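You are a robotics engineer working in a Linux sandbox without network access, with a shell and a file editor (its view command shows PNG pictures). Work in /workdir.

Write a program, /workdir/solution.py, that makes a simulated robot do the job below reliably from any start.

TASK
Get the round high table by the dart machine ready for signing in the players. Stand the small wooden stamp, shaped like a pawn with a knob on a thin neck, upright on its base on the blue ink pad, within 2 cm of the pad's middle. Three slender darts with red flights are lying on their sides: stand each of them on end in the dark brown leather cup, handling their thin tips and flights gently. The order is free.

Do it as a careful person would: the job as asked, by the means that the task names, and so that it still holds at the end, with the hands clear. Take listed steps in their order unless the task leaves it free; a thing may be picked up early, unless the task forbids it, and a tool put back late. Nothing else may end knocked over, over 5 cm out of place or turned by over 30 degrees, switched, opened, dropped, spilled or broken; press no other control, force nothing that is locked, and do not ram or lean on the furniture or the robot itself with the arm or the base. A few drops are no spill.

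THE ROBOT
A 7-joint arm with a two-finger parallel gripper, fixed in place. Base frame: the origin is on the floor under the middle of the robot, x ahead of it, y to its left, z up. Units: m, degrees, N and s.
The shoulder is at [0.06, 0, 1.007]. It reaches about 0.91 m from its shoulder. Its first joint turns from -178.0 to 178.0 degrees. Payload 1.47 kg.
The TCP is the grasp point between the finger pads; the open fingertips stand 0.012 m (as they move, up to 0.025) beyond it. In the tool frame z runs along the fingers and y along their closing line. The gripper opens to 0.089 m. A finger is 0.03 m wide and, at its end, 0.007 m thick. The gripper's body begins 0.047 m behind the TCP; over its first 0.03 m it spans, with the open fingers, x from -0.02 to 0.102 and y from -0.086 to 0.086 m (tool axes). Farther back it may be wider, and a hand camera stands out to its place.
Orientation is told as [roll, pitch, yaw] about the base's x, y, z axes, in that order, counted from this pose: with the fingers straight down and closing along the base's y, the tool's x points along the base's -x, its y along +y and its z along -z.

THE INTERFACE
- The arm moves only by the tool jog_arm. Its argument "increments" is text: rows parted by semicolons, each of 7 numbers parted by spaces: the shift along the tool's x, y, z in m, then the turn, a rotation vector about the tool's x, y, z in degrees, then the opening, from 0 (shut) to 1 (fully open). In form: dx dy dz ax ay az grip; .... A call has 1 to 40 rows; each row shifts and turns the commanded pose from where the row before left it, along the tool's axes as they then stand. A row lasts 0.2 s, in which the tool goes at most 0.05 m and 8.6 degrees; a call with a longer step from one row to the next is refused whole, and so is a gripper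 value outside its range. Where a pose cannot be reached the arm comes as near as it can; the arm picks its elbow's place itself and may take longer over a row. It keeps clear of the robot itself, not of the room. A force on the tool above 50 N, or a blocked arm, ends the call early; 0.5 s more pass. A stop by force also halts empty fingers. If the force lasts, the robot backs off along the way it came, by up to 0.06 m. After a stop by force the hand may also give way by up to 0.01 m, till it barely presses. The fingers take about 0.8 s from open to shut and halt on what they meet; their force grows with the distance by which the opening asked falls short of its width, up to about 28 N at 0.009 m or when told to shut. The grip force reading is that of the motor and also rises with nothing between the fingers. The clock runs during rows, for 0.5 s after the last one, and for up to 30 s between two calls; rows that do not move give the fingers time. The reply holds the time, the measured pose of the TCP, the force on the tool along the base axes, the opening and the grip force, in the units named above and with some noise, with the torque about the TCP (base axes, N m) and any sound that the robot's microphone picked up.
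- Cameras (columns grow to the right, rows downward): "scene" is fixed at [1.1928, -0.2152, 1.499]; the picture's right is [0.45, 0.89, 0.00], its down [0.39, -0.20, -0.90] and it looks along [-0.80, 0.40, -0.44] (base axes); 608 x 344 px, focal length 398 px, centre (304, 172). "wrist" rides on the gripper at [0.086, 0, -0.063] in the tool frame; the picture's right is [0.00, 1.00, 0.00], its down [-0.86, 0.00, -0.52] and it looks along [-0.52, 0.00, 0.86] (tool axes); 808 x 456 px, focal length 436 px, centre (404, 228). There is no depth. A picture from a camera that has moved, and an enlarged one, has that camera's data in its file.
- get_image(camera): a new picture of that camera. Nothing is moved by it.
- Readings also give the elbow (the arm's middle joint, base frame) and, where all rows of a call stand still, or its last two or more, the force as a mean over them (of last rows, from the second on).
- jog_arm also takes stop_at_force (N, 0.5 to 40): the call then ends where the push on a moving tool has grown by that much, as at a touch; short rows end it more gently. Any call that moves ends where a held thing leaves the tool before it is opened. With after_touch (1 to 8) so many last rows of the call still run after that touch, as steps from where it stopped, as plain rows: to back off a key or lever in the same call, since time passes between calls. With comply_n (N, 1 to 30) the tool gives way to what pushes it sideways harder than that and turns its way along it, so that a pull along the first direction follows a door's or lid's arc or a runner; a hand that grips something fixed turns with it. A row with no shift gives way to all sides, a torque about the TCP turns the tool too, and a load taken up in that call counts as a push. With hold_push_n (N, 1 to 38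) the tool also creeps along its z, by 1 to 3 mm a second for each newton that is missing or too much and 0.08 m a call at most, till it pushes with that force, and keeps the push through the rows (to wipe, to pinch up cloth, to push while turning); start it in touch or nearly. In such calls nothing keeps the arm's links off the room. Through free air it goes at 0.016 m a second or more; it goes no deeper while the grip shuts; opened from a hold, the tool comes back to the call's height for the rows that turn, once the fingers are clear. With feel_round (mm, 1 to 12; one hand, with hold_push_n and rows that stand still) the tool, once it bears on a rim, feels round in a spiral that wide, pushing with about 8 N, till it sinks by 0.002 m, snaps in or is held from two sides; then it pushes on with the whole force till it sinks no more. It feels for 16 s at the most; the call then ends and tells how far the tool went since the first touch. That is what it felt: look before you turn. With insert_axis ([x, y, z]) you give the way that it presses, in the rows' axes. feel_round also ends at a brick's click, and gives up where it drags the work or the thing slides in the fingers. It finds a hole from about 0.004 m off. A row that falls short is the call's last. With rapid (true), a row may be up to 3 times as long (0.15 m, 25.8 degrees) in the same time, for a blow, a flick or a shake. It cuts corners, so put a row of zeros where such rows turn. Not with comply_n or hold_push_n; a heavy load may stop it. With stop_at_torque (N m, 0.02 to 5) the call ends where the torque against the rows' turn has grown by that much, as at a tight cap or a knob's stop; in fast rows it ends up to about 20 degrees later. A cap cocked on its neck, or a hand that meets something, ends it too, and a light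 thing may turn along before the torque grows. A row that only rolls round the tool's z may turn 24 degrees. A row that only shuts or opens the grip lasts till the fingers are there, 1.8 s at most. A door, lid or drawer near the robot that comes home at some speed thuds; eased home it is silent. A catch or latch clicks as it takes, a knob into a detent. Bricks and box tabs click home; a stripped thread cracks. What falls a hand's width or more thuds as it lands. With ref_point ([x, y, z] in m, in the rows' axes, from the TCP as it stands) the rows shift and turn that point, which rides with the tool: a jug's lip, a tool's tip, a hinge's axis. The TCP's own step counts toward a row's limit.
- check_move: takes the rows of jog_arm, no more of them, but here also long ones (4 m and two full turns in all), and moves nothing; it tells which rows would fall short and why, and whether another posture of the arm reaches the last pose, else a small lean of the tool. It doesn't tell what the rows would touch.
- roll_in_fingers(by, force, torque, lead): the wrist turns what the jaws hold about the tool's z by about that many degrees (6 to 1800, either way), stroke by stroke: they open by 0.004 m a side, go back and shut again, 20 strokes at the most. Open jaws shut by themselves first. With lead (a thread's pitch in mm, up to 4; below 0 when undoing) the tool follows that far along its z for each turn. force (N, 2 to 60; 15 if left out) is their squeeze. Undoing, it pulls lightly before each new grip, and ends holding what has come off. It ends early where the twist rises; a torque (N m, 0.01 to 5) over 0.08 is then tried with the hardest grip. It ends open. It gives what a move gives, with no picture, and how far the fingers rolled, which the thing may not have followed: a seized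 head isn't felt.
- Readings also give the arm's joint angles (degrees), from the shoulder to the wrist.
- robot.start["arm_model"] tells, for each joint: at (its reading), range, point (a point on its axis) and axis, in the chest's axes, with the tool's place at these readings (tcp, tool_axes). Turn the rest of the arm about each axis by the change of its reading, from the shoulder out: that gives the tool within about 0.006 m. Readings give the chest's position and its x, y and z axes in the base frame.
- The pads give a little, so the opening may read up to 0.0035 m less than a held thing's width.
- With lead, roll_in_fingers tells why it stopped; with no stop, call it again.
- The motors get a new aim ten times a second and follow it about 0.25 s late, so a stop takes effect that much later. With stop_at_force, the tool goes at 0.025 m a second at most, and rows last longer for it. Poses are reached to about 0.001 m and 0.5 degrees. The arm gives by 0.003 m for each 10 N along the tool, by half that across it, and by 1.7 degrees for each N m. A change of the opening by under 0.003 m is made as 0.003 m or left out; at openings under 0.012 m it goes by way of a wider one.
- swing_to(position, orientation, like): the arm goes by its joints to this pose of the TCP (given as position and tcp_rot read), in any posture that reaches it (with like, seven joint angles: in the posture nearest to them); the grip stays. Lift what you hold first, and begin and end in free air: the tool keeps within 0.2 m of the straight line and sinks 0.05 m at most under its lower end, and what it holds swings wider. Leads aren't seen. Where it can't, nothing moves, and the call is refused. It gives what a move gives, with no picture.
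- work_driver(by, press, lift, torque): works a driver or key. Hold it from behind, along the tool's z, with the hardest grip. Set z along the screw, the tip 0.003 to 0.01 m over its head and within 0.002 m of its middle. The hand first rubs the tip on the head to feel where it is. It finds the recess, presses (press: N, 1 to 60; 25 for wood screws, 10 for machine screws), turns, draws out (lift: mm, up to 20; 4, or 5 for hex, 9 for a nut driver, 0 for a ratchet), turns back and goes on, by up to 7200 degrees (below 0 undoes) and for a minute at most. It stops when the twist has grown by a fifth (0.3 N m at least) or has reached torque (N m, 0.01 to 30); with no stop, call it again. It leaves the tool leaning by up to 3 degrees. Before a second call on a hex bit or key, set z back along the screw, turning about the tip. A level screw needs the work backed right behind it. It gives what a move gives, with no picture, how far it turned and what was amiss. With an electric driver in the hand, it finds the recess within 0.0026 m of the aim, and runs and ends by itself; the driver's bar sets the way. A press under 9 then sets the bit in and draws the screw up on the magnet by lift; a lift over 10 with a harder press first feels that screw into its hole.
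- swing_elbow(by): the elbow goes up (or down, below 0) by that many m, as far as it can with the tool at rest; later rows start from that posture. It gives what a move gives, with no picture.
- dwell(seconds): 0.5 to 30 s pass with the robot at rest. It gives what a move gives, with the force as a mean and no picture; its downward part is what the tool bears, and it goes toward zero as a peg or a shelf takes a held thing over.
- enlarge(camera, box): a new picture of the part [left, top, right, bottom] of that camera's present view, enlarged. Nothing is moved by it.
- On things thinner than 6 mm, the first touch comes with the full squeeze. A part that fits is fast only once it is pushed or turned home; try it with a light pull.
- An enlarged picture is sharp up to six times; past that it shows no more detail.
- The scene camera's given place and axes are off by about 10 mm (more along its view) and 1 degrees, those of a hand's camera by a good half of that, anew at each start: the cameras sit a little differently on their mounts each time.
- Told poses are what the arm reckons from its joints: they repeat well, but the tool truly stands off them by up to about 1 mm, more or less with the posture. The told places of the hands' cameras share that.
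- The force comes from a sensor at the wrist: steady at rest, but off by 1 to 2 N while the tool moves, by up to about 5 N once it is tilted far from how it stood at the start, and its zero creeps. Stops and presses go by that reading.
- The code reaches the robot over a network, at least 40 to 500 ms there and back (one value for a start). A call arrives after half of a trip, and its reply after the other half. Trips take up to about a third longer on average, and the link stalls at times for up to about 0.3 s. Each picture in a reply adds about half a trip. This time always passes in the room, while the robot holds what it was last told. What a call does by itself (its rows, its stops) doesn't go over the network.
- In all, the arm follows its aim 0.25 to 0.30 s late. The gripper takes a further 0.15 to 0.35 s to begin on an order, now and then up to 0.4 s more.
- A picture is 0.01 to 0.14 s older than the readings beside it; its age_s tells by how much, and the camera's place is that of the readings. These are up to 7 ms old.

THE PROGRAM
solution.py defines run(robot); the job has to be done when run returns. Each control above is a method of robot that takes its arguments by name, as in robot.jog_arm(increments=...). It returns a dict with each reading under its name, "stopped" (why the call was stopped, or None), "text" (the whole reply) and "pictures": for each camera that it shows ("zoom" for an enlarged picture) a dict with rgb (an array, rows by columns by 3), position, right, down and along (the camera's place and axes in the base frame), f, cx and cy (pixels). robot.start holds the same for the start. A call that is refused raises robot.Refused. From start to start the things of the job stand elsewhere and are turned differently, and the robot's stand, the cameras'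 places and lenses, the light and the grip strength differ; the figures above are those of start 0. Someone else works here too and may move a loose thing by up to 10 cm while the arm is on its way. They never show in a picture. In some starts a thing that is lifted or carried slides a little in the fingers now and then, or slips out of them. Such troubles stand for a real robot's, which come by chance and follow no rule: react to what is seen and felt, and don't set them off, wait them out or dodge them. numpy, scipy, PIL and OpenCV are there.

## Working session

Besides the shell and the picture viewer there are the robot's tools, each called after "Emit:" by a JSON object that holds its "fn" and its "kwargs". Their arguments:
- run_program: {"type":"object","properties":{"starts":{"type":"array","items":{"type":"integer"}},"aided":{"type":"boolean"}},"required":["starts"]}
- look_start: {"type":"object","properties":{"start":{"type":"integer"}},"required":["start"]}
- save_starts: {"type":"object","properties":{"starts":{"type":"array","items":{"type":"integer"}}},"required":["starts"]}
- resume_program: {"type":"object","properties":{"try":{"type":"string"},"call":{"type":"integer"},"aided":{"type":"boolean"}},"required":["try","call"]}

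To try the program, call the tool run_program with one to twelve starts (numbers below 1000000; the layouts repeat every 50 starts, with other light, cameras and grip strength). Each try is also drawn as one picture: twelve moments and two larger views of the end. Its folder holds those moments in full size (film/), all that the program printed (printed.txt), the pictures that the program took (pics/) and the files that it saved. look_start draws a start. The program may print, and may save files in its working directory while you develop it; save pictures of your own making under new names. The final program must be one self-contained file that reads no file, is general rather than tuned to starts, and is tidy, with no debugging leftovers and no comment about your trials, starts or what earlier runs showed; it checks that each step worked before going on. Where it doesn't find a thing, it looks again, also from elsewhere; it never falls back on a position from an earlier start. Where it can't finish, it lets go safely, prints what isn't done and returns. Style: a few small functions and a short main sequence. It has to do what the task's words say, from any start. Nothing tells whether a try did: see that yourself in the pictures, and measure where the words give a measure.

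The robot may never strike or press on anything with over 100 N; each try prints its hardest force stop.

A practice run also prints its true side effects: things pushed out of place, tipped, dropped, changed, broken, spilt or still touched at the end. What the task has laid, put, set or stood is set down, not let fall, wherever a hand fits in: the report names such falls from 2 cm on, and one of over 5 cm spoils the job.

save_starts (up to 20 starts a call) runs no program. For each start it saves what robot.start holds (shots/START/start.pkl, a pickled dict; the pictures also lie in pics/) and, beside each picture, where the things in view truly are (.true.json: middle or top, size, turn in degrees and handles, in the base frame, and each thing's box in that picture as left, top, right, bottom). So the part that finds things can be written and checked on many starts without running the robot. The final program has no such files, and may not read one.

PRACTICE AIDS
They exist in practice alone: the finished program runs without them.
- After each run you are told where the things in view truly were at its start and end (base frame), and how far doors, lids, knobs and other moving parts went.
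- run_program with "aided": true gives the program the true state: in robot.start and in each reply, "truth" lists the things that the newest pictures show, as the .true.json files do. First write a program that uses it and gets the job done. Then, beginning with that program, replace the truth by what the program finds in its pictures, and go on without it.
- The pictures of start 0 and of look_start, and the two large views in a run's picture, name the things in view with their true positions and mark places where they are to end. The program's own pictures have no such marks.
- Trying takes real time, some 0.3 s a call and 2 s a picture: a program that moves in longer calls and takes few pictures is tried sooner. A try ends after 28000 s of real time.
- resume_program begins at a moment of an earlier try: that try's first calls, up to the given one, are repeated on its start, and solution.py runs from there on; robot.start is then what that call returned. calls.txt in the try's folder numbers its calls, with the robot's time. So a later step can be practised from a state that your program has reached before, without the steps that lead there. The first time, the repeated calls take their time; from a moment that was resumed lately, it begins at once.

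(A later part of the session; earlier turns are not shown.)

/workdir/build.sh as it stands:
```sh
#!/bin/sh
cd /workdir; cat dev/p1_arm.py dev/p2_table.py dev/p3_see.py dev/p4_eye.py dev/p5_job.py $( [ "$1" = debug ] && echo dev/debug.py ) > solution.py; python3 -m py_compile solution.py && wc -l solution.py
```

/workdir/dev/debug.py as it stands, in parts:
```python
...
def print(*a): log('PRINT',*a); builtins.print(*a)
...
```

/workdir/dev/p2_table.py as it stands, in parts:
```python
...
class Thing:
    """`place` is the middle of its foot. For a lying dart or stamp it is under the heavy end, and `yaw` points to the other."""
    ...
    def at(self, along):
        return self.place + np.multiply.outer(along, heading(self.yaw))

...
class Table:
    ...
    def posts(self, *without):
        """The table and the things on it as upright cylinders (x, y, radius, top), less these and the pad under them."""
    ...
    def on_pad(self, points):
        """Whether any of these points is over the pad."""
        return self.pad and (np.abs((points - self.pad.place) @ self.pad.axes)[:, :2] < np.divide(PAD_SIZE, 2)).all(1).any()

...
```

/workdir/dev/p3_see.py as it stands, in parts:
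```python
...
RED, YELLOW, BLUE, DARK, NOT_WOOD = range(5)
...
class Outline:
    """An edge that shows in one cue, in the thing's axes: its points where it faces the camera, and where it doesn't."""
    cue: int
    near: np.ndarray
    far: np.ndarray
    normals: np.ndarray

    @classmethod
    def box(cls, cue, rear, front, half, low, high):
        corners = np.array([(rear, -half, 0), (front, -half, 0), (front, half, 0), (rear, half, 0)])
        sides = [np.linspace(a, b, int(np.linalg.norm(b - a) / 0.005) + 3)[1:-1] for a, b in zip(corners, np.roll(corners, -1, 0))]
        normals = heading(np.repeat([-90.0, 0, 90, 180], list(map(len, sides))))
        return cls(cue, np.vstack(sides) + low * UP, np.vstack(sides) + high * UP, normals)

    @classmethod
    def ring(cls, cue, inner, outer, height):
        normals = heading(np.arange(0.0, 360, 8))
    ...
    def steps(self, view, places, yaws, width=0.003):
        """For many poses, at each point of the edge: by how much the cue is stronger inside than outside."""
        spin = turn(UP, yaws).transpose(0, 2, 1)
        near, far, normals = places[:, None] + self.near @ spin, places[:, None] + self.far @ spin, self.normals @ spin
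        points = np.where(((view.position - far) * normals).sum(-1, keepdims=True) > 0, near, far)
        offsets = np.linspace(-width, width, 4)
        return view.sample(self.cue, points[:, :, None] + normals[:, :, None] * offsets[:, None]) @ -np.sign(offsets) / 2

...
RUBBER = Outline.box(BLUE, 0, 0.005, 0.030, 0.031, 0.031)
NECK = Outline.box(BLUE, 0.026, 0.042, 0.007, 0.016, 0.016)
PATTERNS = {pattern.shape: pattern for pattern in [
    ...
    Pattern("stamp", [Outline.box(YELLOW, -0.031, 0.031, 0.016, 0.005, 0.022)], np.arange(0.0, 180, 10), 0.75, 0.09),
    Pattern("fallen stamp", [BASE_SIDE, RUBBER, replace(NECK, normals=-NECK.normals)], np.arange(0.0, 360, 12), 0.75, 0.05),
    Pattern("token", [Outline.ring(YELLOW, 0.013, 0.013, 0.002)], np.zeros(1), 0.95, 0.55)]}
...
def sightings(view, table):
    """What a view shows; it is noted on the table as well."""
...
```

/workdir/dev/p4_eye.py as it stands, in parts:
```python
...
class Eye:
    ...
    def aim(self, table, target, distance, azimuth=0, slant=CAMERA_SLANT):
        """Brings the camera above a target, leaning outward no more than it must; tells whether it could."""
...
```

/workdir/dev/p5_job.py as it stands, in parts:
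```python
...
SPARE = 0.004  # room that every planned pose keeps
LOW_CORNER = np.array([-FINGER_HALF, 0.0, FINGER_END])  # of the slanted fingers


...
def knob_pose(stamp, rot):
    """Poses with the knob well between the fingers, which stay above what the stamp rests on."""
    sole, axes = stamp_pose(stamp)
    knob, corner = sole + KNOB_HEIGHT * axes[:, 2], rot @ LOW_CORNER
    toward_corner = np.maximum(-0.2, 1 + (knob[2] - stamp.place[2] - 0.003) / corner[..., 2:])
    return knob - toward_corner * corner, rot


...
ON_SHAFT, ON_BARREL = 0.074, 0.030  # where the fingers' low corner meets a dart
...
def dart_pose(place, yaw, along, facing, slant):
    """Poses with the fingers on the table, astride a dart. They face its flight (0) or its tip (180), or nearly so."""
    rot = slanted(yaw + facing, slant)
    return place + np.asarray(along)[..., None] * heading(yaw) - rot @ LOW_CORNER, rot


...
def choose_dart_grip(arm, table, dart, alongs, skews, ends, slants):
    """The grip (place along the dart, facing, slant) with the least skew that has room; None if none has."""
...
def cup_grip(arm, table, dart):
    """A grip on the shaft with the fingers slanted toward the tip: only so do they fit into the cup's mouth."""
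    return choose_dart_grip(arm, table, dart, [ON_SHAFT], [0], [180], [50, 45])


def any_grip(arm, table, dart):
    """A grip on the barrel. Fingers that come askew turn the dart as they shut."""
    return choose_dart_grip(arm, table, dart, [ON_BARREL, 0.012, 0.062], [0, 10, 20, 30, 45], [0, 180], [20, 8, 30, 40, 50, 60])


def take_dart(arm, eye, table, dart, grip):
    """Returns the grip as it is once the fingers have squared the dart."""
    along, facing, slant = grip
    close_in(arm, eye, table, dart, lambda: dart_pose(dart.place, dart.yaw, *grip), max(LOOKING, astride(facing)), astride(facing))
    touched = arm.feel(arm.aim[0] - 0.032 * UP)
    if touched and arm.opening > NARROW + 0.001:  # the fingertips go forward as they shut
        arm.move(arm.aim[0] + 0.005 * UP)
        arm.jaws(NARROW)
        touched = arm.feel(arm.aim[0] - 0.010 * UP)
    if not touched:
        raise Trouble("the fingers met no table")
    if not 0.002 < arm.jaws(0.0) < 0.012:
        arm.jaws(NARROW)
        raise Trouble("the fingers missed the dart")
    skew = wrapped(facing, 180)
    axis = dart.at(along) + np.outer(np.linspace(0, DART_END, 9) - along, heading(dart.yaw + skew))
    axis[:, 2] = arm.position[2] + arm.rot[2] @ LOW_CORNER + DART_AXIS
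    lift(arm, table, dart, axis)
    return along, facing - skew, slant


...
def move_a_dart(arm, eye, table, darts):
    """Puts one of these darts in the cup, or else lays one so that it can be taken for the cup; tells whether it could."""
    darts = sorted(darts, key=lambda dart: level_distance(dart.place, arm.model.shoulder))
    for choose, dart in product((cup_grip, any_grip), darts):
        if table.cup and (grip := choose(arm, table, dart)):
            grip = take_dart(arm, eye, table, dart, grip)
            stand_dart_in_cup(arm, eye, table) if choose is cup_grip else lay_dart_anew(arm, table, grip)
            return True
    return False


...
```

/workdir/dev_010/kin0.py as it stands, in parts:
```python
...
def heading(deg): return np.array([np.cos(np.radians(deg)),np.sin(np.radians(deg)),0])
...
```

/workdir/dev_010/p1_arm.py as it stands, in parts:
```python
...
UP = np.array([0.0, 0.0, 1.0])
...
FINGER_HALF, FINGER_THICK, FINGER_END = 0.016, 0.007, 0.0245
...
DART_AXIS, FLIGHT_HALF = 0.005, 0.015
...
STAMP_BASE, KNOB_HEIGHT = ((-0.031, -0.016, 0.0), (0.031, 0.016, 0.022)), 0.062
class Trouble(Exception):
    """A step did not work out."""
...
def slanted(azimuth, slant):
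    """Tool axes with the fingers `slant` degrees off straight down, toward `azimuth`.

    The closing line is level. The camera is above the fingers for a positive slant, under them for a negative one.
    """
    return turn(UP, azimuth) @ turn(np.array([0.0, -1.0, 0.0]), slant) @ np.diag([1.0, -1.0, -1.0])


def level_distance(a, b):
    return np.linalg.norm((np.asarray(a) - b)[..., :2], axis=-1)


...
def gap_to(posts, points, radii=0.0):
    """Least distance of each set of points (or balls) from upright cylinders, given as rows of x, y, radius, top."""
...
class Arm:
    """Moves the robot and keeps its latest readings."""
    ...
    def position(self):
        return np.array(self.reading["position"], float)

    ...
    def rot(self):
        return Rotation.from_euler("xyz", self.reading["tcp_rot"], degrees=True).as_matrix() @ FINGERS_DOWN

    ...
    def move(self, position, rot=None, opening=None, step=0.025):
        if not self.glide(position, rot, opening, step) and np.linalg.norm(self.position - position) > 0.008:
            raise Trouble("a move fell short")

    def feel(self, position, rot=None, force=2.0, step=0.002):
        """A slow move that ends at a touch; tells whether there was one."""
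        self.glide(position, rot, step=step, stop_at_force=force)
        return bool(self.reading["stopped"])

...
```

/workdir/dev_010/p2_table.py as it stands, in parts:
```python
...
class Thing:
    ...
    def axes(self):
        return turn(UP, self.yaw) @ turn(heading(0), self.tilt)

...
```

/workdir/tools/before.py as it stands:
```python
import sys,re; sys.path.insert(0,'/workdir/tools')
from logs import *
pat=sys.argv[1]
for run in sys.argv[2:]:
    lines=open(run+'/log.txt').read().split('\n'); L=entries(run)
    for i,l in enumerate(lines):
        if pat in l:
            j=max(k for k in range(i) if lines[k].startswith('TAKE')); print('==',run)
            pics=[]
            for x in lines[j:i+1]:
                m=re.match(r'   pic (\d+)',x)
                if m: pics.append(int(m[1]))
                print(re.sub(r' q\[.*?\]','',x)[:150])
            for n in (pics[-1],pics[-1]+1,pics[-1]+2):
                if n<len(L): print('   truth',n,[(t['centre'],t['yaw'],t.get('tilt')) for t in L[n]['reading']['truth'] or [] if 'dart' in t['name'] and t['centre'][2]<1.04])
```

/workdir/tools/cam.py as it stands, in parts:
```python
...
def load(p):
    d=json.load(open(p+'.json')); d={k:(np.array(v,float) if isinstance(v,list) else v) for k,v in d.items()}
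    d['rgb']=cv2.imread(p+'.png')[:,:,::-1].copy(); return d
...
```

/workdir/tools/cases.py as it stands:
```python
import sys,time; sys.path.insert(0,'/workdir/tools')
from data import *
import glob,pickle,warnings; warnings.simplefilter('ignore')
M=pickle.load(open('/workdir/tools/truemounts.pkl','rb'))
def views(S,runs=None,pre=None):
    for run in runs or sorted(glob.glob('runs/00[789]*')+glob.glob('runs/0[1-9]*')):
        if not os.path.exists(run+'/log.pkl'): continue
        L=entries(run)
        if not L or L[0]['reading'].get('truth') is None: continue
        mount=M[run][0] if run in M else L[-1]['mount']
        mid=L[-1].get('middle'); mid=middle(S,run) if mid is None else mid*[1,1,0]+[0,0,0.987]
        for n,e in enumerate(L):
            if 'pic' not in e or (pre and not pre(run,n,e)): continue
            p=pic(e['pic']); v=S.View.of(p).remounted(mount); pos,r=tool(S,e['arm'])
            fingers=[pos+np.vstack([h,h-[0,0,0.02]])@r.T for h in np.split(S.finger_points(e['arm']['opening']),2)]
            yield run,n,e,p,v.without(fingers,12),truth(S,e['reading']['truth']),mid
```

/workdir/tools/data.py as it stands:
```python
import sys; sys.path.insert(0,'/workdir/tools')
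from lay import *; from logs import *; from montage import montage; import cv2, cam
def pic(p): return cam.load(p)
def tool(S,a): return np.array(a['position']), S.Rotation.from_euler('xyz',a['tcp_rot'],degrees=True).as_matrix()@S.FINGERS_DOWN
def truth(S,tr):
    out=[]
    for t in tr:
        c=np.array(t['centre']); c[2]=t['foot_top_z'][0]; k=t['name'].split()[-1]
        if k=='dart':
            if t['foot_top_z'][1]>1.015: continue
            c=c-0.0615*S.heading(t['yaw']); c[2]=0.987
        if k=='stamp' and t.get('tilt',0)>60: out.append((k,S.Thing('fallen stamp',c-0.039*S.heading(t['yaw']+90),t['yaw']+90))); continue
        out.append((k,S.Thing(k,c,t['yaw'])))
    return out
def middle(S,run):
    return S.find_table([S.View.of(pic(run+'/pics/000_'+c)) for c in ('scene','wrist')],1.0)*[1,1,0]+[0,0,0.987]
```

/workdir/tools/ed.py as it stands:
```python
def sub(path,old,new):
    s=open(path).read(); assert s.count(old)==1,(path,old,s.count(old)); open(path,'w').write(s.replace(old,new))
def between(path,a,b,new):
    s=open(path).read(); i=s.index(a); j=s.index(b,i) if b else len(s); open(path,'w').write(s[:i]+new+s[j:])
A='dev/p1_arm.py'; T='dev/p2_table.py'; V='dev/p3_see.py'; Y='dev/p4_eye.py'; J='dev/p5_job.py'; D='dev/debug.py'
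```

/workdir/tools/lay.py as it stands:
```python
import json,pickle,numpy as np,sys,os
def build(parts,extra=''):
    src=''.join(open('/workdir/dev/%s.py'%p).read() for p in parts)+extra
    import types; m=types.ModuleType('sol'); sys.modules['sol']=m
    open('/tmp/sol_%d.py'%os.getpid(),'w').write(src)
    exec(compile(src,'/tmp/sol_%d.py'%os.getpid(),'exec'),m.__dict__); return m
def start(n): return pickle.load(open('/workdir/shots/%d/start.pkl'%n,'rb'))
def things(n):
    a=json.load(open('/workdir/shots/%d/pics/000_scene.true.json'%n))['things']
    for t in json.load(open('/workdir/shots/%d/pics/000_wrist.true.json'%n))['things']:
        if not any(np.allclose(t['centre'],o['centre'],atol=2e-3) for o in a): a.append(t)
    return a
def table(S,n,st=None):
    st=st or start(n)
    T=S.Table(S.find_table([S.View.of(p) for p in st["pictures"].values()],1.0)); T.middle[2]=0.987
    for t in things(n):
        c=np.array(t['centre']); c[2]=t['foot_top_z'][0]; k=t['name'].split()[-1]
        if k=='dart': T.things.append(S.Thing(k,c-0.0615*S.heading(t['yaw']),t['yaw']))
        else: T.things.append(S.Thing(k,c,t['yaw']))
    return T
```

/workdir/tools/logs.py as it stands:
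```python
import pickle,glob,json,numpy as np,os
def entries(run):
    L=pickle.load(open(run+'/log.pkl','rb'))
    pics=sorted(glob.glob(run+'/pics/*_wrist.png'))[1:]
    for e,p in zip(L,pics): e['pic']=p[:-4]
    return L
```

View /workdir/view/m.png

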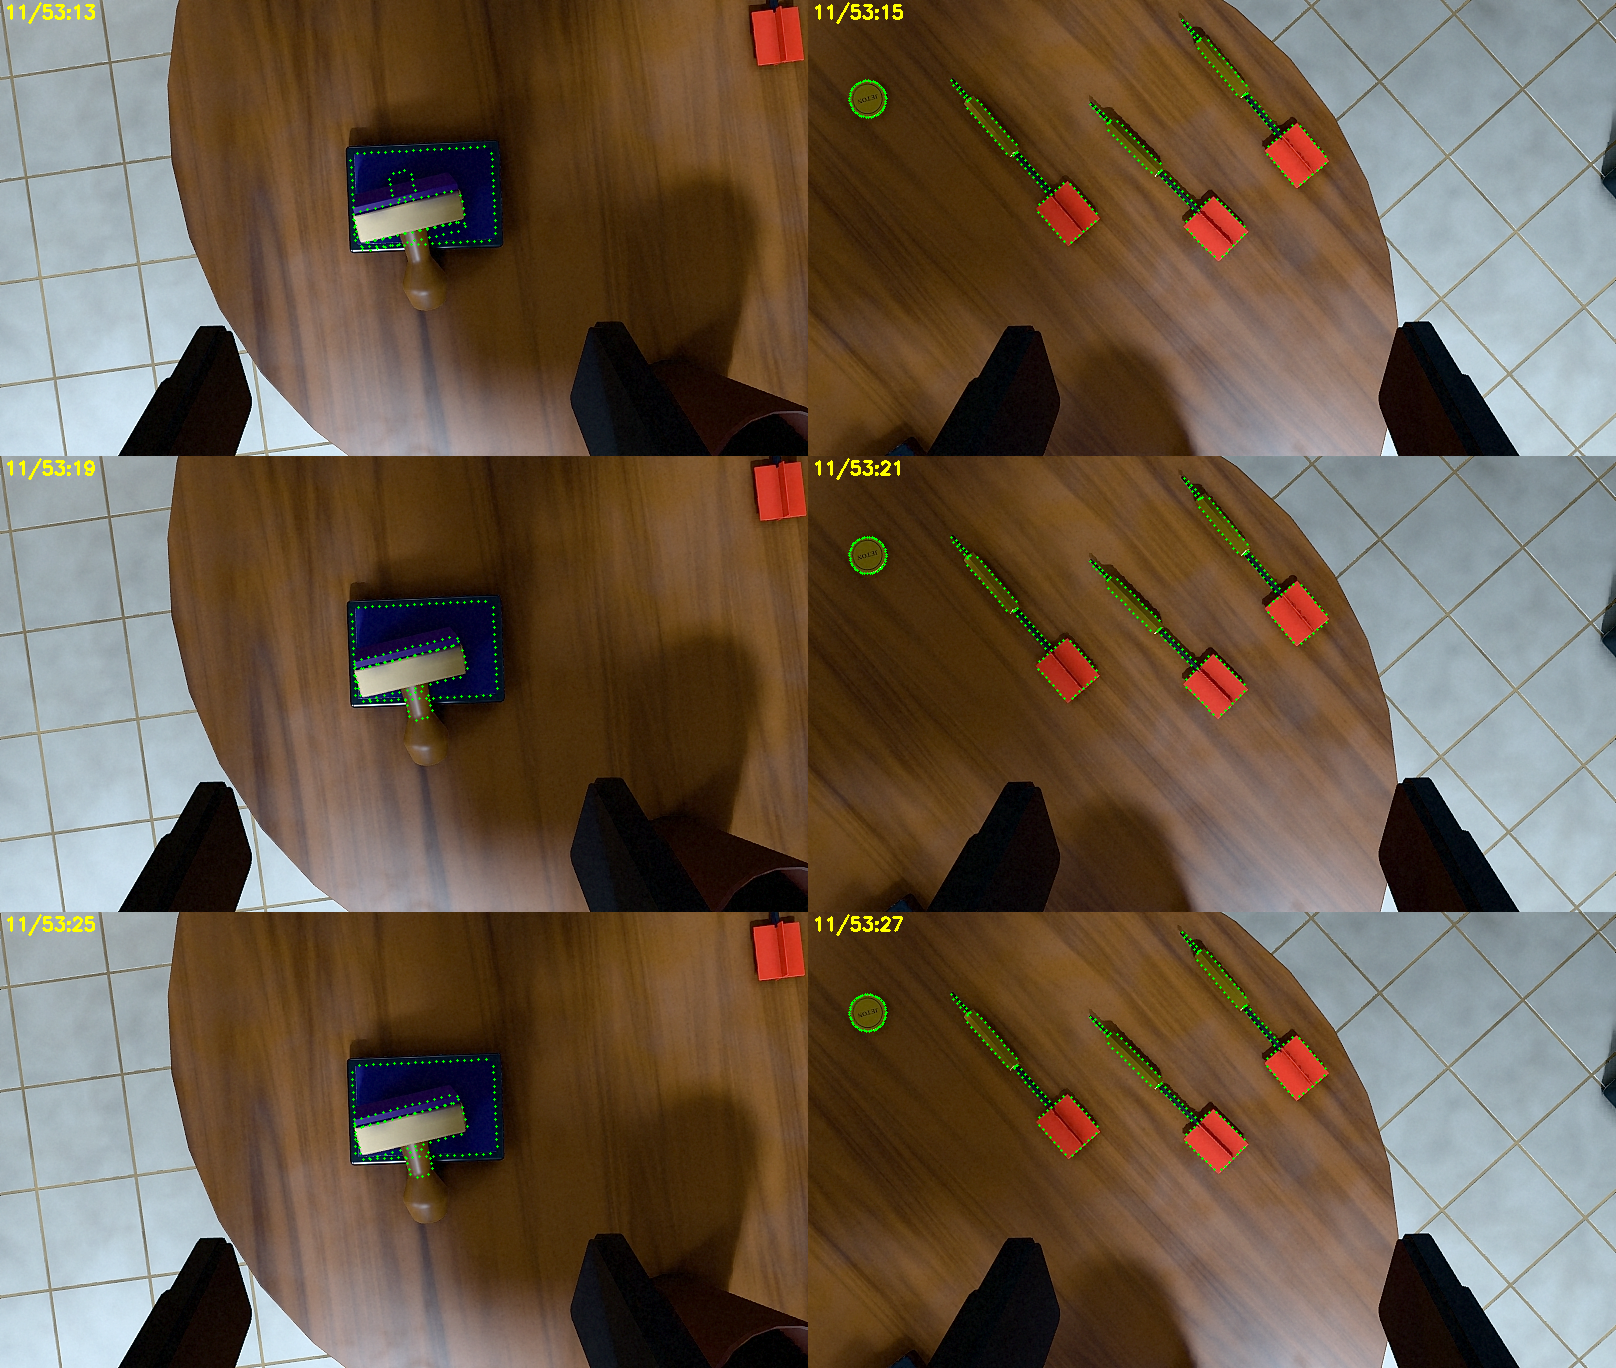

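```bash
cd /workdir && python3 - <<'E'
import sys; sys.path.insert(0,'tools')
from ed import *
sub(V,'''    normals: np.ndarray

''','''    normals: np.ndarray
    weights: tuple = (0.5, 0.5, -0.5, -0.5)  # of the cue across the edge, from inside to outside

''')
sub(V,'@ -np.sign(offsets) / 2','@ self.weights')
sub(V,'NECK = Outline.box(BLUE, 0.026, 0.042, 0.007, 0.016, 0.016)','NECK = replace(Outline.box(BLUE, 0.026, 0.042, 0.007, 0.016, 0.016), weights=(-1, -1, 0.5, 0.5))  # it hides the ink')
sub(V,'replace(NECK, normals=-NECK.normals)','NECK')
E
cat > /tmp/side.py <<'E'
import sys; sys.path.insert(0,'/workdir/tools')
from cases import *
S=build(['p1_arm','p2_table','p3_see'])
for run,n,e,p,v,tr,mid in views(S,['runs/011_start53'],lambda _,k,e:k<40 and e['load'] is None):
    T=S.Table(mid,[S.replace(t,doubt=0.01) for k,t in tr if k=='pad'])
    print(' '.join('%d:%s %.0f d%.2f;'%(n,s.shape[:2],s.yaw%360,s.doubt) for s in S.sightings(v,T) if s.kind=='stamp'),end=' ')
E
python3 /tmp/side.py; echo
cat > tools/t_stuck.py <<'E'
import sys; sys.path.insert(0,'/workdir/tools')
from lay import *
from multiprocessing import Pool
import types
S=build(['p1_arm','p2_table','p3_see','p4_eye','p5_job'])
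def one(n):
    st=start(n); arm=S.Arm(types.SimpleNamespace(start=st)); rng=np.random.default_rng(n); out=[]
    for trial in range(12):
        T=table(S,n,st)
        if len(T.darts)<3 or not(T.cup and T.pad and T.stamp): return []
        T.stamp.place,T.stamp.yaw=T.pad.place+0.013*S.UP,T.pad.yaw
        ds=T.darts; rng.shuffle(ds); k=rng.integers(0,3)
        for d in ds[1:1+k]: T.things.remove(d)
        T.flights=np.array([0.03*S.heading(a+b) for a in rng.uniform(0,360,k) for b in(-20,0,20)]).reshape(-1,3)
        d=ds[0]; home=d.at(0.06); T.things.remove(d)
        while True:
            s=rng.uniform(0,1); c=home*(1-s)+T.cup.place*s+np.r_[rng.normal(0,0.04,2),0]; yaw=rng.uniform(0,360)
            new=S.Thing('dart',c-0.05*S.heading(yaw),yaw); pts=new.at(np.linspace(-0.02,0.123,15))
            if S.gap_to(T.posts(*T.darts,T.pad,T.one('token') or T.pad)[1:],pts+0.004*S.UP)>0.004 and not T.on_pad(pts) and S.level_distance(pts[2:7],T.middle).max()<0.29: break
        T.things.append(new)
        while T.darts:
            ok=[x for x in T.darts if S.cup_grip(arm,T,x) or S.any_grip(arm,T,x)]
            if not ok: break
            for x in ok: T.things.remove(x)
        out.append((n,trial,T if T.darts else None))
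    return out
if __name__=='__main__':
    R=sum(Pool(2).map(one,range(40),1),[]); bad=[r for r in R if r[2]]; print(len(R),len(bad))
    for n,t,T in bad:
        print(n,t,len(T.darts),[('cup %.0f pad %.0f reach %.2f'%(1000*(S.level_distance(x.at(np.linspace(0,.088,12)),T.cup.place).min()-.0375),1000*S.level_distance(x.at(np.linspace(0,.088,12)),T.pad.place).min(),S.level_distance(x.at(0.03),np.array([.06,0,0])))) for x in T.darts])
    pickle.dump([(n,T.middle,[vars(x) for x in T.things],T.flights) for n,t,T in bad],open('/tmp/stuck.pkl','wb'))
E
time python3 tools/t_stuck.py
```

```text
0:fa 173 d0.48;  2:st 83 d0.75;  4:st 82 d0.85; 5:fa 174 d0.46;  7:fa 173 d0.26; 8:fa 174 d0.46; 9:fa 173 d0.37; 10:fa 173 d0.23; 11:st 94 d0.46;  13:fa 186 d0.25; 14:fa 186 d0.56;   17:st 95 d0.46;  19:fa 186 d0.25; 20:fa 186 d0.56;   23:st 94 d0.46;  25:fa 187 d0.25; 26:fa 186 d0.56;  28:fa 184 d0.39; 29:st 90 d0.25; 30:fa 246 d0.56; 31:fa 248 d0.46; 32:fa 247 d0.26;   35:fa 246 d0.34; 36:fa 246 d0.23; 38:st 71 d0.46;  
480 21
0 10 1 ['cup 15 pad 180 reach 0.47']
2 0 2 ['cup 347 pad 252 reach 0.70', 'cup 332 pad 227 reach 0.68']
4 4 1 ['cup 6 pad 293 reach 0.48']
9 11 1 ['cup 6 pad 164 reach 0.45']
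10 11 1 ['cup 32 pad 250 reach 0.60']
12 0 1 ['cup 5 pad 222 reach 0.55']
12 4 1 ['cup 15 pad 244 reach 0.57']
16 4 1 ['cup 6 pad 252 reach 0.57']
16 5 1 ['cup 9 pad 260 reach 0.59']
16 9 1 ['cup 11 pad 245 reach 0.58']
17 10 1 ['cup 28 pad 145 reach 0.73']
18 5 1 ['cup 7 pad 154 reach 0.47']
20 2 1 ['cup 13 pad 331 reach 0.56']
36 3 1 ['cup 18 pad 60 reach 0.51']
37 0 1 ['cup 14 pad 183 reach 0.58']
37 1 1 ['cup 140 pad 70 reach 0.68']
37 6 1 ['cup 140 pad 70 reach 0.68']
37 7 1 ['cup 140 pad 70 reach 0.68']
37 8 1 ['cup 140 pad 70 reach 0.68']
37 10 2 ['cup 140 pad 70 reach 0.68', 'cup 23 pad 150 reach 0.57']
37 11 1 ['cup 140 pad 70 reach 0.68']
real	0m49.058s
user	1m34.743s
sys	0m2.406s
```

```bash
cd /workdir && cat > /tmp/st2.py <<'E'
import sys; sys.path.insert(0,'/workdir/tools')
from lay import *
import types
S=build(['p1_arm','p2_table','p3_see','p4_eye','p5_job'])
for n,mid,things,fl in pickle.load(open('/tmp/stuck.pkl','rb')):
    if n==37: continue
    arm=S.Arm(types.SimpleNamespace(start=start(n))); T=S.Table(mid,[S.Thing(**x) for x in things],flights=fl); d=T.darts[0]
    sl=[20,8,30,40,50,60]; out=[]
    for al,sk,s in(([0.005,0.078],[0,10,20,30,45],sl),([.03,.012,.062],[0,10,20,30,45],[68,75]),([.03,.012,.062],[60],sl),([.03,.012,.062,0.005,0.078],[0,10,20,30,38,45,52,60],sl+[68,-15,-30])):
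        g=S.choose_dart_grip(arm,T,d,al,sk,[0,180],s); out.append(None if g is None else np.round(g,3).tolist())
    print(n,out)
E
python3 /tmp/st2.py; python3 tools/before.py 'fingers missed' runs/010_start50 | cut -c1-170 | head -24
```

```text
0 [[0.005, -45.0, 50.0], None, [0.012, -60.0, 40.0], [0.012, 180.0, -30.0]]
2 [None, None, None, [0.005, 120.0, 20.0]]
4 [[0.078, 150.0, 60.0], None, [0.062, 120.0, 40.0], [0.078, 0.0, -30.0]]
9 [[0.005, 45.0, 50.0], None, [0.012, 60.0, 30.0], [0.005, 180.0, -30.0]]
10 [[0.078, 180.0, 50.0], None, None, [0.078, 180.0, 50.0]]
12 [None, None, [0.03, 240.0, 60.0], [0.03, 38.0, -30.0]]
12 [[0.005, -45.0, 60.0], None, [0.012, -60.0, 40.0], [0.005, 180.0, -30.0]]
16 [None, None, None, None]
16 [None, None, None, [0.078, 0.0, -15.0]]
16 [None, None, None, [0.005, 160.0, -30.0]]
17 [None, None, None, [0.078, -30.0, -15.0]]
18 [[0.005, 45.0, 50.0], None, [0.012, 60.0, 30.0], [0.005, 180.0, -30.0]]
20 [None, None, None, [0.078, 0.0, -30.0]]
36 [[0.078, -30.0, 8.0], None, None, [0.078, -20.0, -15.0]]
== runs/010_start50
TAKE DART [0.731 0.131 0.986] 102 [6.2e-02 2.1e+02 2.0e+01]
      208 swi t347.0 [0.5052, 0.0955, 1.1833] F[0.0, 0.3, -0.6] o0.089  err [ 0.3  0.6 -0.7]
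      209 swi t348.7 [0.5815, 0.1441, 1.184] F[-0.1, 0.1, 0.0] o0.089  err [0.9 0.  0. ]
      210 swi t350.9 [0.6562, 0.1933, 1.1643] F[-0.3, -0.4, 0.0] o0.089  err [-0.1  0.  -0.7]
      211 jog t352.8 [0.6569, 0.1936, 1.1644] F[-0.2, -0.1, 0.1] o0.0448  err [ 0.6  0.3 -0.6]
   pic 73 call 212
    confirm dart True [0.731 0.131 0.986] 102 d0.31 e1.7
      213 jog t356.0 [0.7042, 0.2076, 1.0552] F[-0.3, 0.2, -0.2] o0.0448  err [-0.2  0.8  0.2]
   pic 74 call 214
    confirm dart True [0.731 0.131 0.986] 102 d0.31 e1.7
      215 jog t357.8 [0.7223, 0.187, 1.0272] F[-0.3, 0.1, -0.1] o0.0378  err [-0.4  0.5  0.2]
      216 jog t360.5 [0.7228, 0.187, 1.0148] F[-0.5, -0.3, 0.8] o0.0378 stopped in row 10: the force on the tool changed by as much  err [ 0.1  0.5 11
      217 jog t361.5 [0.7225, 0.1872, 1.0199] F[-0.2, 0.2, -0.2] o0.0378  err [-0.3  0.2  0.1]
      218 jog t363.0 [0.7226, 0.1871, 1.02] F[-0.2, 0.0, -0.2] o0.0176  err [-0.2  0.1  0.2]
      219 jog t364.4 [0.7225, 0.1871, 1.0195] F[-0.4, 0.1, 0.7] o0.0176 stopped in row 3: the force on the tool changed by as much a err [-0.3  0.1  9
      220 jog t366.0 [0.7228, 0.1871, 1.0212] F[-0.2, -0.2, 2.4] o0.0  err [0.3 0.  1.7]
      221 jog t367.7 [0.7228, 0.1873, 1.0192] F[-0.2, -0.1, -0.1] o0.0179  err [ 0.3  0.2 -0.3]
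PRINT Starting the step anew: the fingers missed the dart.
   truth 74 [([0.717, 0.192, 0.992], 102.0, 0)]
   truth 75 [([0.72, 0.194, 0.992], 109.0, 17)]
   truth 76 [([0.72, 0.194, 0.992], 109.0, 17)]
```

```bash
cd /workdir && python3 - <<'E'
import sys; sys.path.insert(0,'tools')
from ed import *
sub(J,'''LOW_CORNER = np.array([-FINGER_HALF, 0.0, FINGER_END])  # of the slanted fingers
''','''

def low_corner(rot):
    """From the TCP to the lowest corner of the fingers, on their middle plane."""
    return FINGER_END * rot[..., 2] - FINGER_HALF * np.sign(rot[..., 2:, 0].round(3)) * rot[..., 0]
''')
sub(J,'sole + KNOB_HEIGHT * axes[:, 2], rot @ LOW_CORNER','sole + KNOB_HEIGHT * axes[:, 2], low_corner(rot)')
sub(J,'heading(yaw) - rot @ LOW_CORNER, rot','heading(yaw) - low_corner(rot), rot')
sub(J,'arm.position[2] + arm.rot[2] @ LOW_CORNER + DART_AXIS','arm.position[2] + low_corner(arm.rot)[2] + DART_AXIS')
between(J,'    touched = arm.feel(arm.aim[0] - 0.032','    if not 0.002 < arm.jaws','''    if not arm.feel(arm.aim[0] - 0.032 * UP):
        raise Trouble("the fingers met no table")
    if arm.opening > 0.03:  # the fingertips go forward as they shut
        arm.move(arm.aim[0] + 0.002 * UP)
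''')
sub(J,'''def take_dart(''','''def tight_grip(arm, table, dart):
    """For a dart close beside something: a grip at either end of barrel and shaft, with the hand leaning either way."""
    return choose_dart_grip(arm, table, dart, [0.005, 0.078, ON_BARREL], [0, 15, 30, 45, 55], [0, 180], [20, 40, 60, -15, -30])


def take_dart(''')
sub(J,'product((cup_grip, any_grip), darts)','product((cup_grip, any_grip, tight_grip), darts)')
sub('tools/t_stuck.py','S.any_grip(arm,T,x)]','S.any_grip(arm,T,x) or S.tight_grip(arm,T,x)]')
E
./build.sh debug; python3 tools/t_stuck.py | grep -v '^37'; python3 - <<'E'
import sys; sys.path.insert(0,'/workdir/tools')
from lay import *
S=build(['p1_arm','p2_table','p3_see','p4_eye','p5_job'])
for s in (50,20,0,-30):
    r=S.slanted(30.,s); print(s,S.low_corner(r).round(4),(r@np.array([-.016,0,.0245])).round(4))
E
```

```text
1136 solution.py
480 7
2 0 2 ['cup 347 pad 252 reach 0.70', 'cup 332 pad 227 reach 0.68']
16 4 1 ['cup 6 pad 252 reach 0.57']
16 5 1 ['cup 9 pad 260 reach 0.59']
16 9 1 ['cup 11 pad 245 reach 0.58']
20 2 1 ['cup 13 pad 331 reach 0.56']
50 [ 0.0073  0.0042 -0.028 ] [ 0.0073  0.0042 -0.028 ]
20 [-0.0058 -0.0033 -0.0285] [-0.0058 -0.0033 -0.0285]
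0 [ 0.      0.     -0.0245] [-0.0139 -0.008  -0.0245]
-30 [ 0.0014  0.0008 -0.0292] [-0.0226 -0.0131 -0.0132]
```

Emit:
{"fn": "run_program", "kwargs": {"starts": [54,66,68,69,70,72,73,74,75,77,79,80], "aided": true}}

```text
start 54: the program ran to its end; ended at 418 s after 236 calls; force stops 0; side effects: none; picture: runs/012_start54/film.png
truly, at the start (base frame, m): rubber stamp middle [0.547, 0.374, 1.026], turned -135.0 degrees; ink pad middle [0.505, 0.443, 0.994], turned -135.0 degrees; soft-tip dart middle [0.543, 0.282, 0.992], turned -132.0 degrees; dice cup middle [0.491, 0.081, 1.032], turned -42.0 degrees; soft-tip dart middle [0.671, 0.347, 0.992], turned 61.0 degrees; soft-tip dart middle [0.721, 0.288, 0.992], turned -142.0 degrees
truly, at the end (base frame, m): rubber stamp middle [0.505, 0.442, 1.039], turned -134.0 degrees; ink pad middle [0.505, 0.443, 0.994], turned -135.0 degrees; soft-tip dart middle [0.501, 0.061, 1.051], turned -54.0 degrees; dice cup middle [0.491, 0.081, 1.032], turned -42.0 degrees; soft-tip dart middle [0.513, 0.088, 1.051], turned -13.0 degrees; soft-tip dart middle [0.501, 0.07, 1.051], turned -61.0 degrees
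Starting the step anew: the held thing left the fingers.
Starting the step anew: the held thing left the fingers.
Done.

start 66: the program ran to its end; ended at 465 s after 261 calls; force stops 0; side effects: none; picture: runs/012_start66/film.png
truly, at the start (base frame, m): rubber stamp middle [0.523, 0.27, 1.026], turned -135.0 degrees; ink pad middle [0.612, 0.408, 0.994], turned 166.0 degrees; soft-tip dart middle [0.635, 0.26, 0.992], turned -132.0 degrees; dice cup middle [0.588, 0.111, 1.032], turned -66.0 degrees; soft-tip dart middle [0.71, 0.226, 0.992], turned 32.0 degrees; soft-tip dart middle [0.823, 0.284, 0.992], turned -21.0 degrees
truly, at the end (base frame, m): rubber stamp middle [0.611, 0.408, 1.039], turned -135.0 degrees; ink pad middle [0.612, 0.408, 0.994], turned 166.0 degrees; soft-tip dart middle [0.611, 0.136, 1.051], turned 92.0 degrees; dice cup middle [0.602, 0.114, 1.032], turned -58.0 degrees; soft-tip dart middle [0.624, 0.109, 1.051], turned 5.0 degrees; soft-tip dart middle [0.615, 0.112, 1.052], turned -14.0 degrees
Starting the step anew: the dart is no longer where it was.
Done.

start 68: the program ran to its end; ended at 350 s after 195 calls; force stops 0; side effects: none; picture: runs/012_start68/film.png
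truly, at the start (base frame, m): rubber stamp middle [0.561, 0.331, 1.026], turned -135.0 degrees; ink pad middle [0.542, 0.405, 0.994], turned -135.0 degrees; soft-tip dart middle [0.688, 0.363, 0.992], turned 122.0 degrees; dice cup middle [0.45, 0.228, 1.032], turned -10.0 degrees; soft-tip dart middle [0.612, 0.212, 0.992], turned -130.0 degrees; soft-tip dart middle [0.711, 0.148, 0.992], turned -9.0 degrees
truly, at the end (base frame, m): rubber stamp middle [0.542, 0.405, 1.039], turned -136.0 degrees; ink pad middle [0.542, 0.405, 0.994], turned -135.0 degrees; soft-tip dart middle [0.462, 0.219, 1.052], turned -34.0 degrees; dice cup middle [0.45, 0.227, 1.032], turned -10.0 degrees; soft-tip dart middle [0.468, 0.212, 1.051], turned -13.0 degrees; soft-tip dart middle [0.466, 0.244, 1.051], turned 32.0 degrees; brass token middle [0.637, 0.458, 0.988], turned 109.0 degrees
Done.

start 69: the program ran to its end; ended at 334 s after 204 calls; force stops 0; side effects: none; picture: runs/012_start69/film.png
truly, at the start (base frame, m): rubber stamp middle [0.193, 0.552, 1.026], turned -135.0 degrees; ink pad middle [0.334, 0.559, 0.994], turned 42.0 degrees; soft-tip dart middle [0.407, 0.447, 0.992], turned -124.0 degrees; dice cup middle [0.259, 0.255, 1.032], turned 59.0 degrees; soft-tip dart middle [0.435, 0.319, 0.992], turned -130.0 degrees; soft-tip dart middle [0.541, 0.39, 0.992], turned -74.0 degrees
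truly, at the end (base frame, m): rubber stamp middle [0.334, 0.559, 1.039], turned -138.0 degrees; ink pad middle [0.334, 0.559, 0.994], turned 42.0 degrees; soft-tip dart middle [0.269, 0.244, 1.052], turned -45.0 degrees; dice cup middle [0.26, 0.256, 1.032], turned 59.0 degrees; soft-tip dart middle [0.277, 0.24, 1.052], turned -57.0 degrees; soft-tip dart middle [0.245, 0.237, 1.052], turned -97.0 degrees
Starting the step anew: the fingers missed the dart.
Done.

start 70: the program ran to its end; ended at 379 s after 211 calls; force stops 0; side effects: none; picture: runs/012_start70/film.png
truly, at the start (base frame, m): rubber stamp middle [0.495, 0.215, 1.026], turned -135.0 degrees; ink pad middle [0.534, 0.386, 0.994], turned 118.0 degrees; soft-tip dart middle [0.567, 0.187, 0.992], turned -132.0 degrees; dice cup middle [0.564, -0.003, 1.032], turned 82.0 degrees; soft-tip dart middle [0.658, 0.146, 0.992], turned 17.0 degrees; soft-tip dart middle [0.717, 0.052, 0.992], turned -129.0 degrees
truly, at the end (base frame, m): rubber stamp middle [0.534, 0.386, 1.039], turned -92.0 degrees; ink pad middle [0.534, 0.386, 0.994], turned 118.0 degrees; soft-tip dart middle [0.585, -0.014, 1.052], turned -30.0 degrees; dice cup middle [0.564, -0.003, 1.032], turned 82.0 degrees; soft-tip dart middle [0.577, 0.016, 1.052], turned 43.0 degrees; soft-tip dart middle [0.58, 0.004, 1.051], turned 24.0 degrees
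Done.

start 72: the program ran to its end; ended at 419 s after 245 calls; force stops 0; side effects: none; picture: runs/012_start72/film.png
truly, at the start (base frame, m): rubber stamp middle [0.595, 0.42, 1.026], turned -135.0 degrees; ink pad middle [0.659, 0.351, 0.994], turned 126.0 degrees; soft-tip dart middle [0.448, 0.325, 0.992], turned -167.0 degrees; dice cup middle [0.397, 0.126, 1.032], turned 90.0 degrees; soft-tip dart middle [0.555, 0.217, 0.992], turned -14.0 degrees; soft-tip dart middle [0.517, 0.144, 0.992], turned 129.0 degrees
truly, at the end (base frame, m): rubber stamp middle [0.658, 0.352, 1.039], turned -174.0 degrees; ink pad middle [0.659, 0.351, 0.994], turned 126.0 degrees; soft-tip dart middle [0.398, 0.151, 1.052], turned 98.0 degrees; dice cup middle [0.398, 0.126, 1.032], turned 91.0 degrees; soft-tip dart middle [0.375, 0.128, 1.051], turned 157.0 degrees; soft-tip dart middle [0.389, 0.142, 1.051], turned 123.0 degrees
Starting the step anew: the dart is no longer where it was.
Starting the step anew: the fingers missed the dart.
Done.

start 73: the program ran to its end; ended at 310 s after 194 calls; force stops 0; side effects: none; picture: runs/012_start73/film.png
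truly, at the start (base frame, m): rubber stamp middle [0.573, 0.213, 1.026], turned -135.0 degrees; ink pad middle [0.549, 0.339, 0.994], turned -133.0 degrees; soft-tip dart middle [0.664, 0.272, 0.992], turned -59.0 degrees; dice cup middle [0.401, 0.214, 1.032], turned 130.0 degrees; soft-tip dart middle [0.637, 0.134, 0.992], turned -130.0 degrees; soft-tip dart middle [0.664, 0.082, 0.992], turned -129.0 degrees
truly, at the end (base frame, m): rubber stamp middle [0.549, 0.339, 1.039], turned -133.0 degrees; ink pad middle [0.549, 0.339, 0.994], turned -133.0 degrees; soft-tip dart middle [0.41, 0.2, 1.051], turned -62.0 degrees; dice cup middle [0.401, 0.215, 1.032], turned 130.0 degrees; soft-tip dart middle [0.419, 0.2, 1.051], turned -62.0 degrees; soft-tip dart middle [0.423, 0.233, 1.052], turned 16.0 degrees; brass token middle [0.662, 0.379, 0.988], turned 109.0 degrees
Done.

start 74: the program ran to its end; ended at 410 s after 206 calls; force stops 0; side effects: none; picture: runs/012_start74/film.png
truly, at the start (base frame, m): rubber stamp middle [0.438, 0.339, 1.026], turned -135.0 degrees; ink pad middle [0.573, 0.375, 0.994], turned -135.0 degrees; soft-tip dart middle [0.5, 0.25, 0.992], turned 130.0 degrees; dice cup middle [0.437, 0.129, 1.032], turned 84.0 degrees; soft-tip dart middle [0.61, 0.26, 0.992], turned -78.0 degrees; soft-tip dart middle [0.673, 0.151, 0.992], turned -137.0 degrees
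truly, at the end (base frame, m): rubber stamp middle [0.572, 0.375, 1.039], turned -135.0 degrees; ink pad middle [0.573, 0.375, 0.994], turned -135.0 degrees; soft-tip dart middle [0.416, 0.148, 1.052], turned 145.0 degrees; dice cup middle [0.437, 0.129, 1.032], turned 84.0 degrees; soft-tip dart middle [0.455, 0.142, 1.051], turned 31.0 degrees; soft-tip dart middle [0.43, 0.148, 1.052], turned 105.0 degrees
Starting the step anew: the held thing left the fingers.
Starting the step anew: the dart is no longer where it was.
Starting the step anew: the held thing left the fingers.
Done.

start 75: the program ran to its end; ended at 472 s after 277 calls; force stops 0; side effects: none; picture: runs/012_start75/film.png
truly, at the start (base frame, m): rubber stamp middle [0.399, 0.24, 1.026], turned -135.0 degrees; ink pad middle [0.472, 0.298, 0.994], turned -56.0 degrees; soft-tip dart middle [0.608, 0.354, 0.992], turned -153.0 degrees; dice cup middle [0.448, 0.028, 1.032], turned -113.0 degrees; soft-tip dart middle [0.556, 0.197, 0.992], turned -130.0 degrees; soft-tip dart middle [0.672, 0.264, 0.992], turned -74.0 degrees
truly, at the end (base frame, m): rubber stamp middle [0.472, 0.299, 1.039], turned -116.0 degrees; ink pad middle [0.472, 0.298, 0.994], turned -56.0 degrees; soft-tip dart middle [0.452, 0.042, 1.052], turned 75.0 degrees; dice cup middle [0.448, 0.028, 1.032], turned -113.0 degrees; soft-tip dart middle [0.452, 0.051, 1.052], turned 79.0 degrees; soft-tip dart middle [0.47, 0.027, 1.052], turned 7.0 degrees
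Starting the step anew: the dart is no longer where it was.
Starting the step anew: the held thing left the fingers.
Done.

start 77: the program ran to its end; ended at 406 s after 206 calls; force stops 0; side effects: none; picture: runs/012_start77/film.png
truly, at the start (base frame, m): rubber stamp middle [0.39, 0.318, 1.026], turned -135.0 degrees; ink pad middle [0.546, 0.455, 0.994], turned -102.0 degrees; soft-tip dart middle [0.558, 0.192, 0.992], turned 132.0 degrees; dice cup middle [0.39, 0.188, 1.032], turned 179.0 degrees; soft-tip dart middle [0.678, 0.24, 0.992], turned -20.0 degrees; soft-tip dart middle [0.686, 0.08, 0.992], turned -122.0 degrees
truly, at the end (base frame, m): rubber stamp middle [0.545, 0.455, 1.039], turned -118.0 degrees; ink pad middle [0.546, 0.455, 0.994], turned -102.0 degrees; soft-tip dart middle [0.397, 0.211, 1.052], turned 88.0 degrees; dice cup middle [0.39, 0.188, 1.032], turned 179.0 degrees; soft-tip dart middle [0.376, 0.2, 1.051], turned 142.0 degrees; soft-tip dart middle [0.368, 0.195, 1.052], turned 145.0 degrees; brass token middle [0.699, 0.396, 0.988], turned 109.0 degrees
Starting the step anew: the fingers missed the dart.
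Done.

start 79: the program ran to its end; ended at 339 s after 176 calls; force stops 0; side effects: none; picture: runs/012_start79/film.png
truly, at the start (base frame, m): rubber stamp middle [0.509, 0.441, 1.026], turned -135.0 degrees; ink pad middle [0.525, 0.355, 0.994], turned -135.0 degrees; soft-tip dart middle [0.664, 0.329, 0.992], turned 98.0 degrees; dice cup middle [0.457, 0.21, 1.032], turned -92.0 degrees; soft-tip dart middle [0.594, 0.162, 0.992], turned -130.0 degrees; soft-tip dart middle [0.625, 0.131, 0.992], turned -137.0 degrees
truly, at the end (base frame, m): rubber stamp middle [0.525, 0.355, 1.039], turned -135.0 degrees; ink pad middle [0.525, 0.355, 0.994], turned -135.0 degrees; soft-tip dart middle [0.469, 0.2, 1.052], turned -39.0 degrees; dice cup middle [0.457, 0.21, 1.032], turned -92.0 degrees; soft-tip dart middle [0.475, 0.193, 1.052], turned -18.0 degrees; soft-tip dart middle [0.475, 0.224, 1.051], turned 23.0 degrees; brass token middle [0.619, 0.407, 0.988], turned 109.0 degrees
Done.

start 80: the program ran to its end; ended at 372 s after 214 calls; force stops 0; side effects: none; picture: runs/012_start80/film.png
truly, at the start (base frame, m): rubber stamp middle [0.4, 0.242, 1.026], turned -135.0 degrees; ink pad middle [0.513, 0.327, 0.994], turned 103.0 degrees; soft-tip dart middle [0.554, 0.154, 0.992], turned 35.0 degrees; dice cup middle [0.355, 0.075, 1.032], turned 46.0 degrees; soft-tip dart middle [0.492, 0.055, 0.992], turned -49.0 degrees; soft-tip dart middle [0.633, 0.074, 0.992], turned 63.0 degrees
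truly, at the end (base frame, m): rubber stamp middle [0.513, 0.327, 1.039], turned -122.0 degrees; ink pad middle [0.513, 0.327, 0.994], turned 103.0 degrees; soft-tip dart middle [0.339, 0.095, 1.052], turned 126.0 degrees; dice cup middle [0.352, 0.075, 1.032], turned 46.0 degrees; soft-tip dart middle [0.331, 0.068, 1.051], turned 167.0 degrees; soft-tip dart middle [0.338, 0.086, 1.052], turned 129.0 degrees
Starting the step anew: the dart is no longer where it was.
Done.
```

```bash
cd /workdir && ls && ls runs && wc -l solution.py dev/*.py && ls runs/012*/ | head -40
```

```text
__pycache__
build.sh
dev
dev_009
dev_010
pics
runs
shots
solution.py
start0
tools
view
003_start5
004_start3
005_start4
006_start0
006_start1
007_start0
007_start1
007_start10
007_start32
008_start11
008_start13
008_start14
008_start17
008_start2
008_start21
008_start26
008_start28
008_start31
008_start37
008_start6
008_start8
009_start14
009_start2
010_start50
010_start51
010_start53
010_start55
010_start57
010_start59
010_start60
010_start62
010_start65
010_start67
010_start81
010_start82
011_start53
012_start54
012_start66
012_start68
012_start69
012_start70
012_start72
012_start73
012_start74
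012_start75
012_start77
012_start79
012_start80
  1136 solution.py
    85 dev/aided.py
    29 dev/base0.py
    72 dev/collect.py
    71 dev/debug.py
    76 dev/kin0.py
   272 dev/old_p1.py
    59 dev/old_p2_see.py
    59 dev/old_p2_table.py
   272 dev/old_p5.py
   300 dev/old_p5b.py
   290 dev/p1_arm.py
    84 dev/p2_table.py
   215 dev/p3_see.py
   119 dev/p4_eye.py
   357 dev/p5_job.py
  3496 total
runs/012_start54/:
calls.txt
film
film.png
log.pkl
log.txt
pics
printed.txt
solution.py

runs/012_start66/:
calls.txt
film
film.png
log.pkl
log.txt
pics
printed.txt
solution.py

runs/012_start68/:
calls.txt
film
film.png
log.pkl
log.txt
pics
printed.txt
solution.py

runs/012_start69/:
calls.txt
film
film.png
log.pkl
log.txt
pics
printed.txt
solution.py
```

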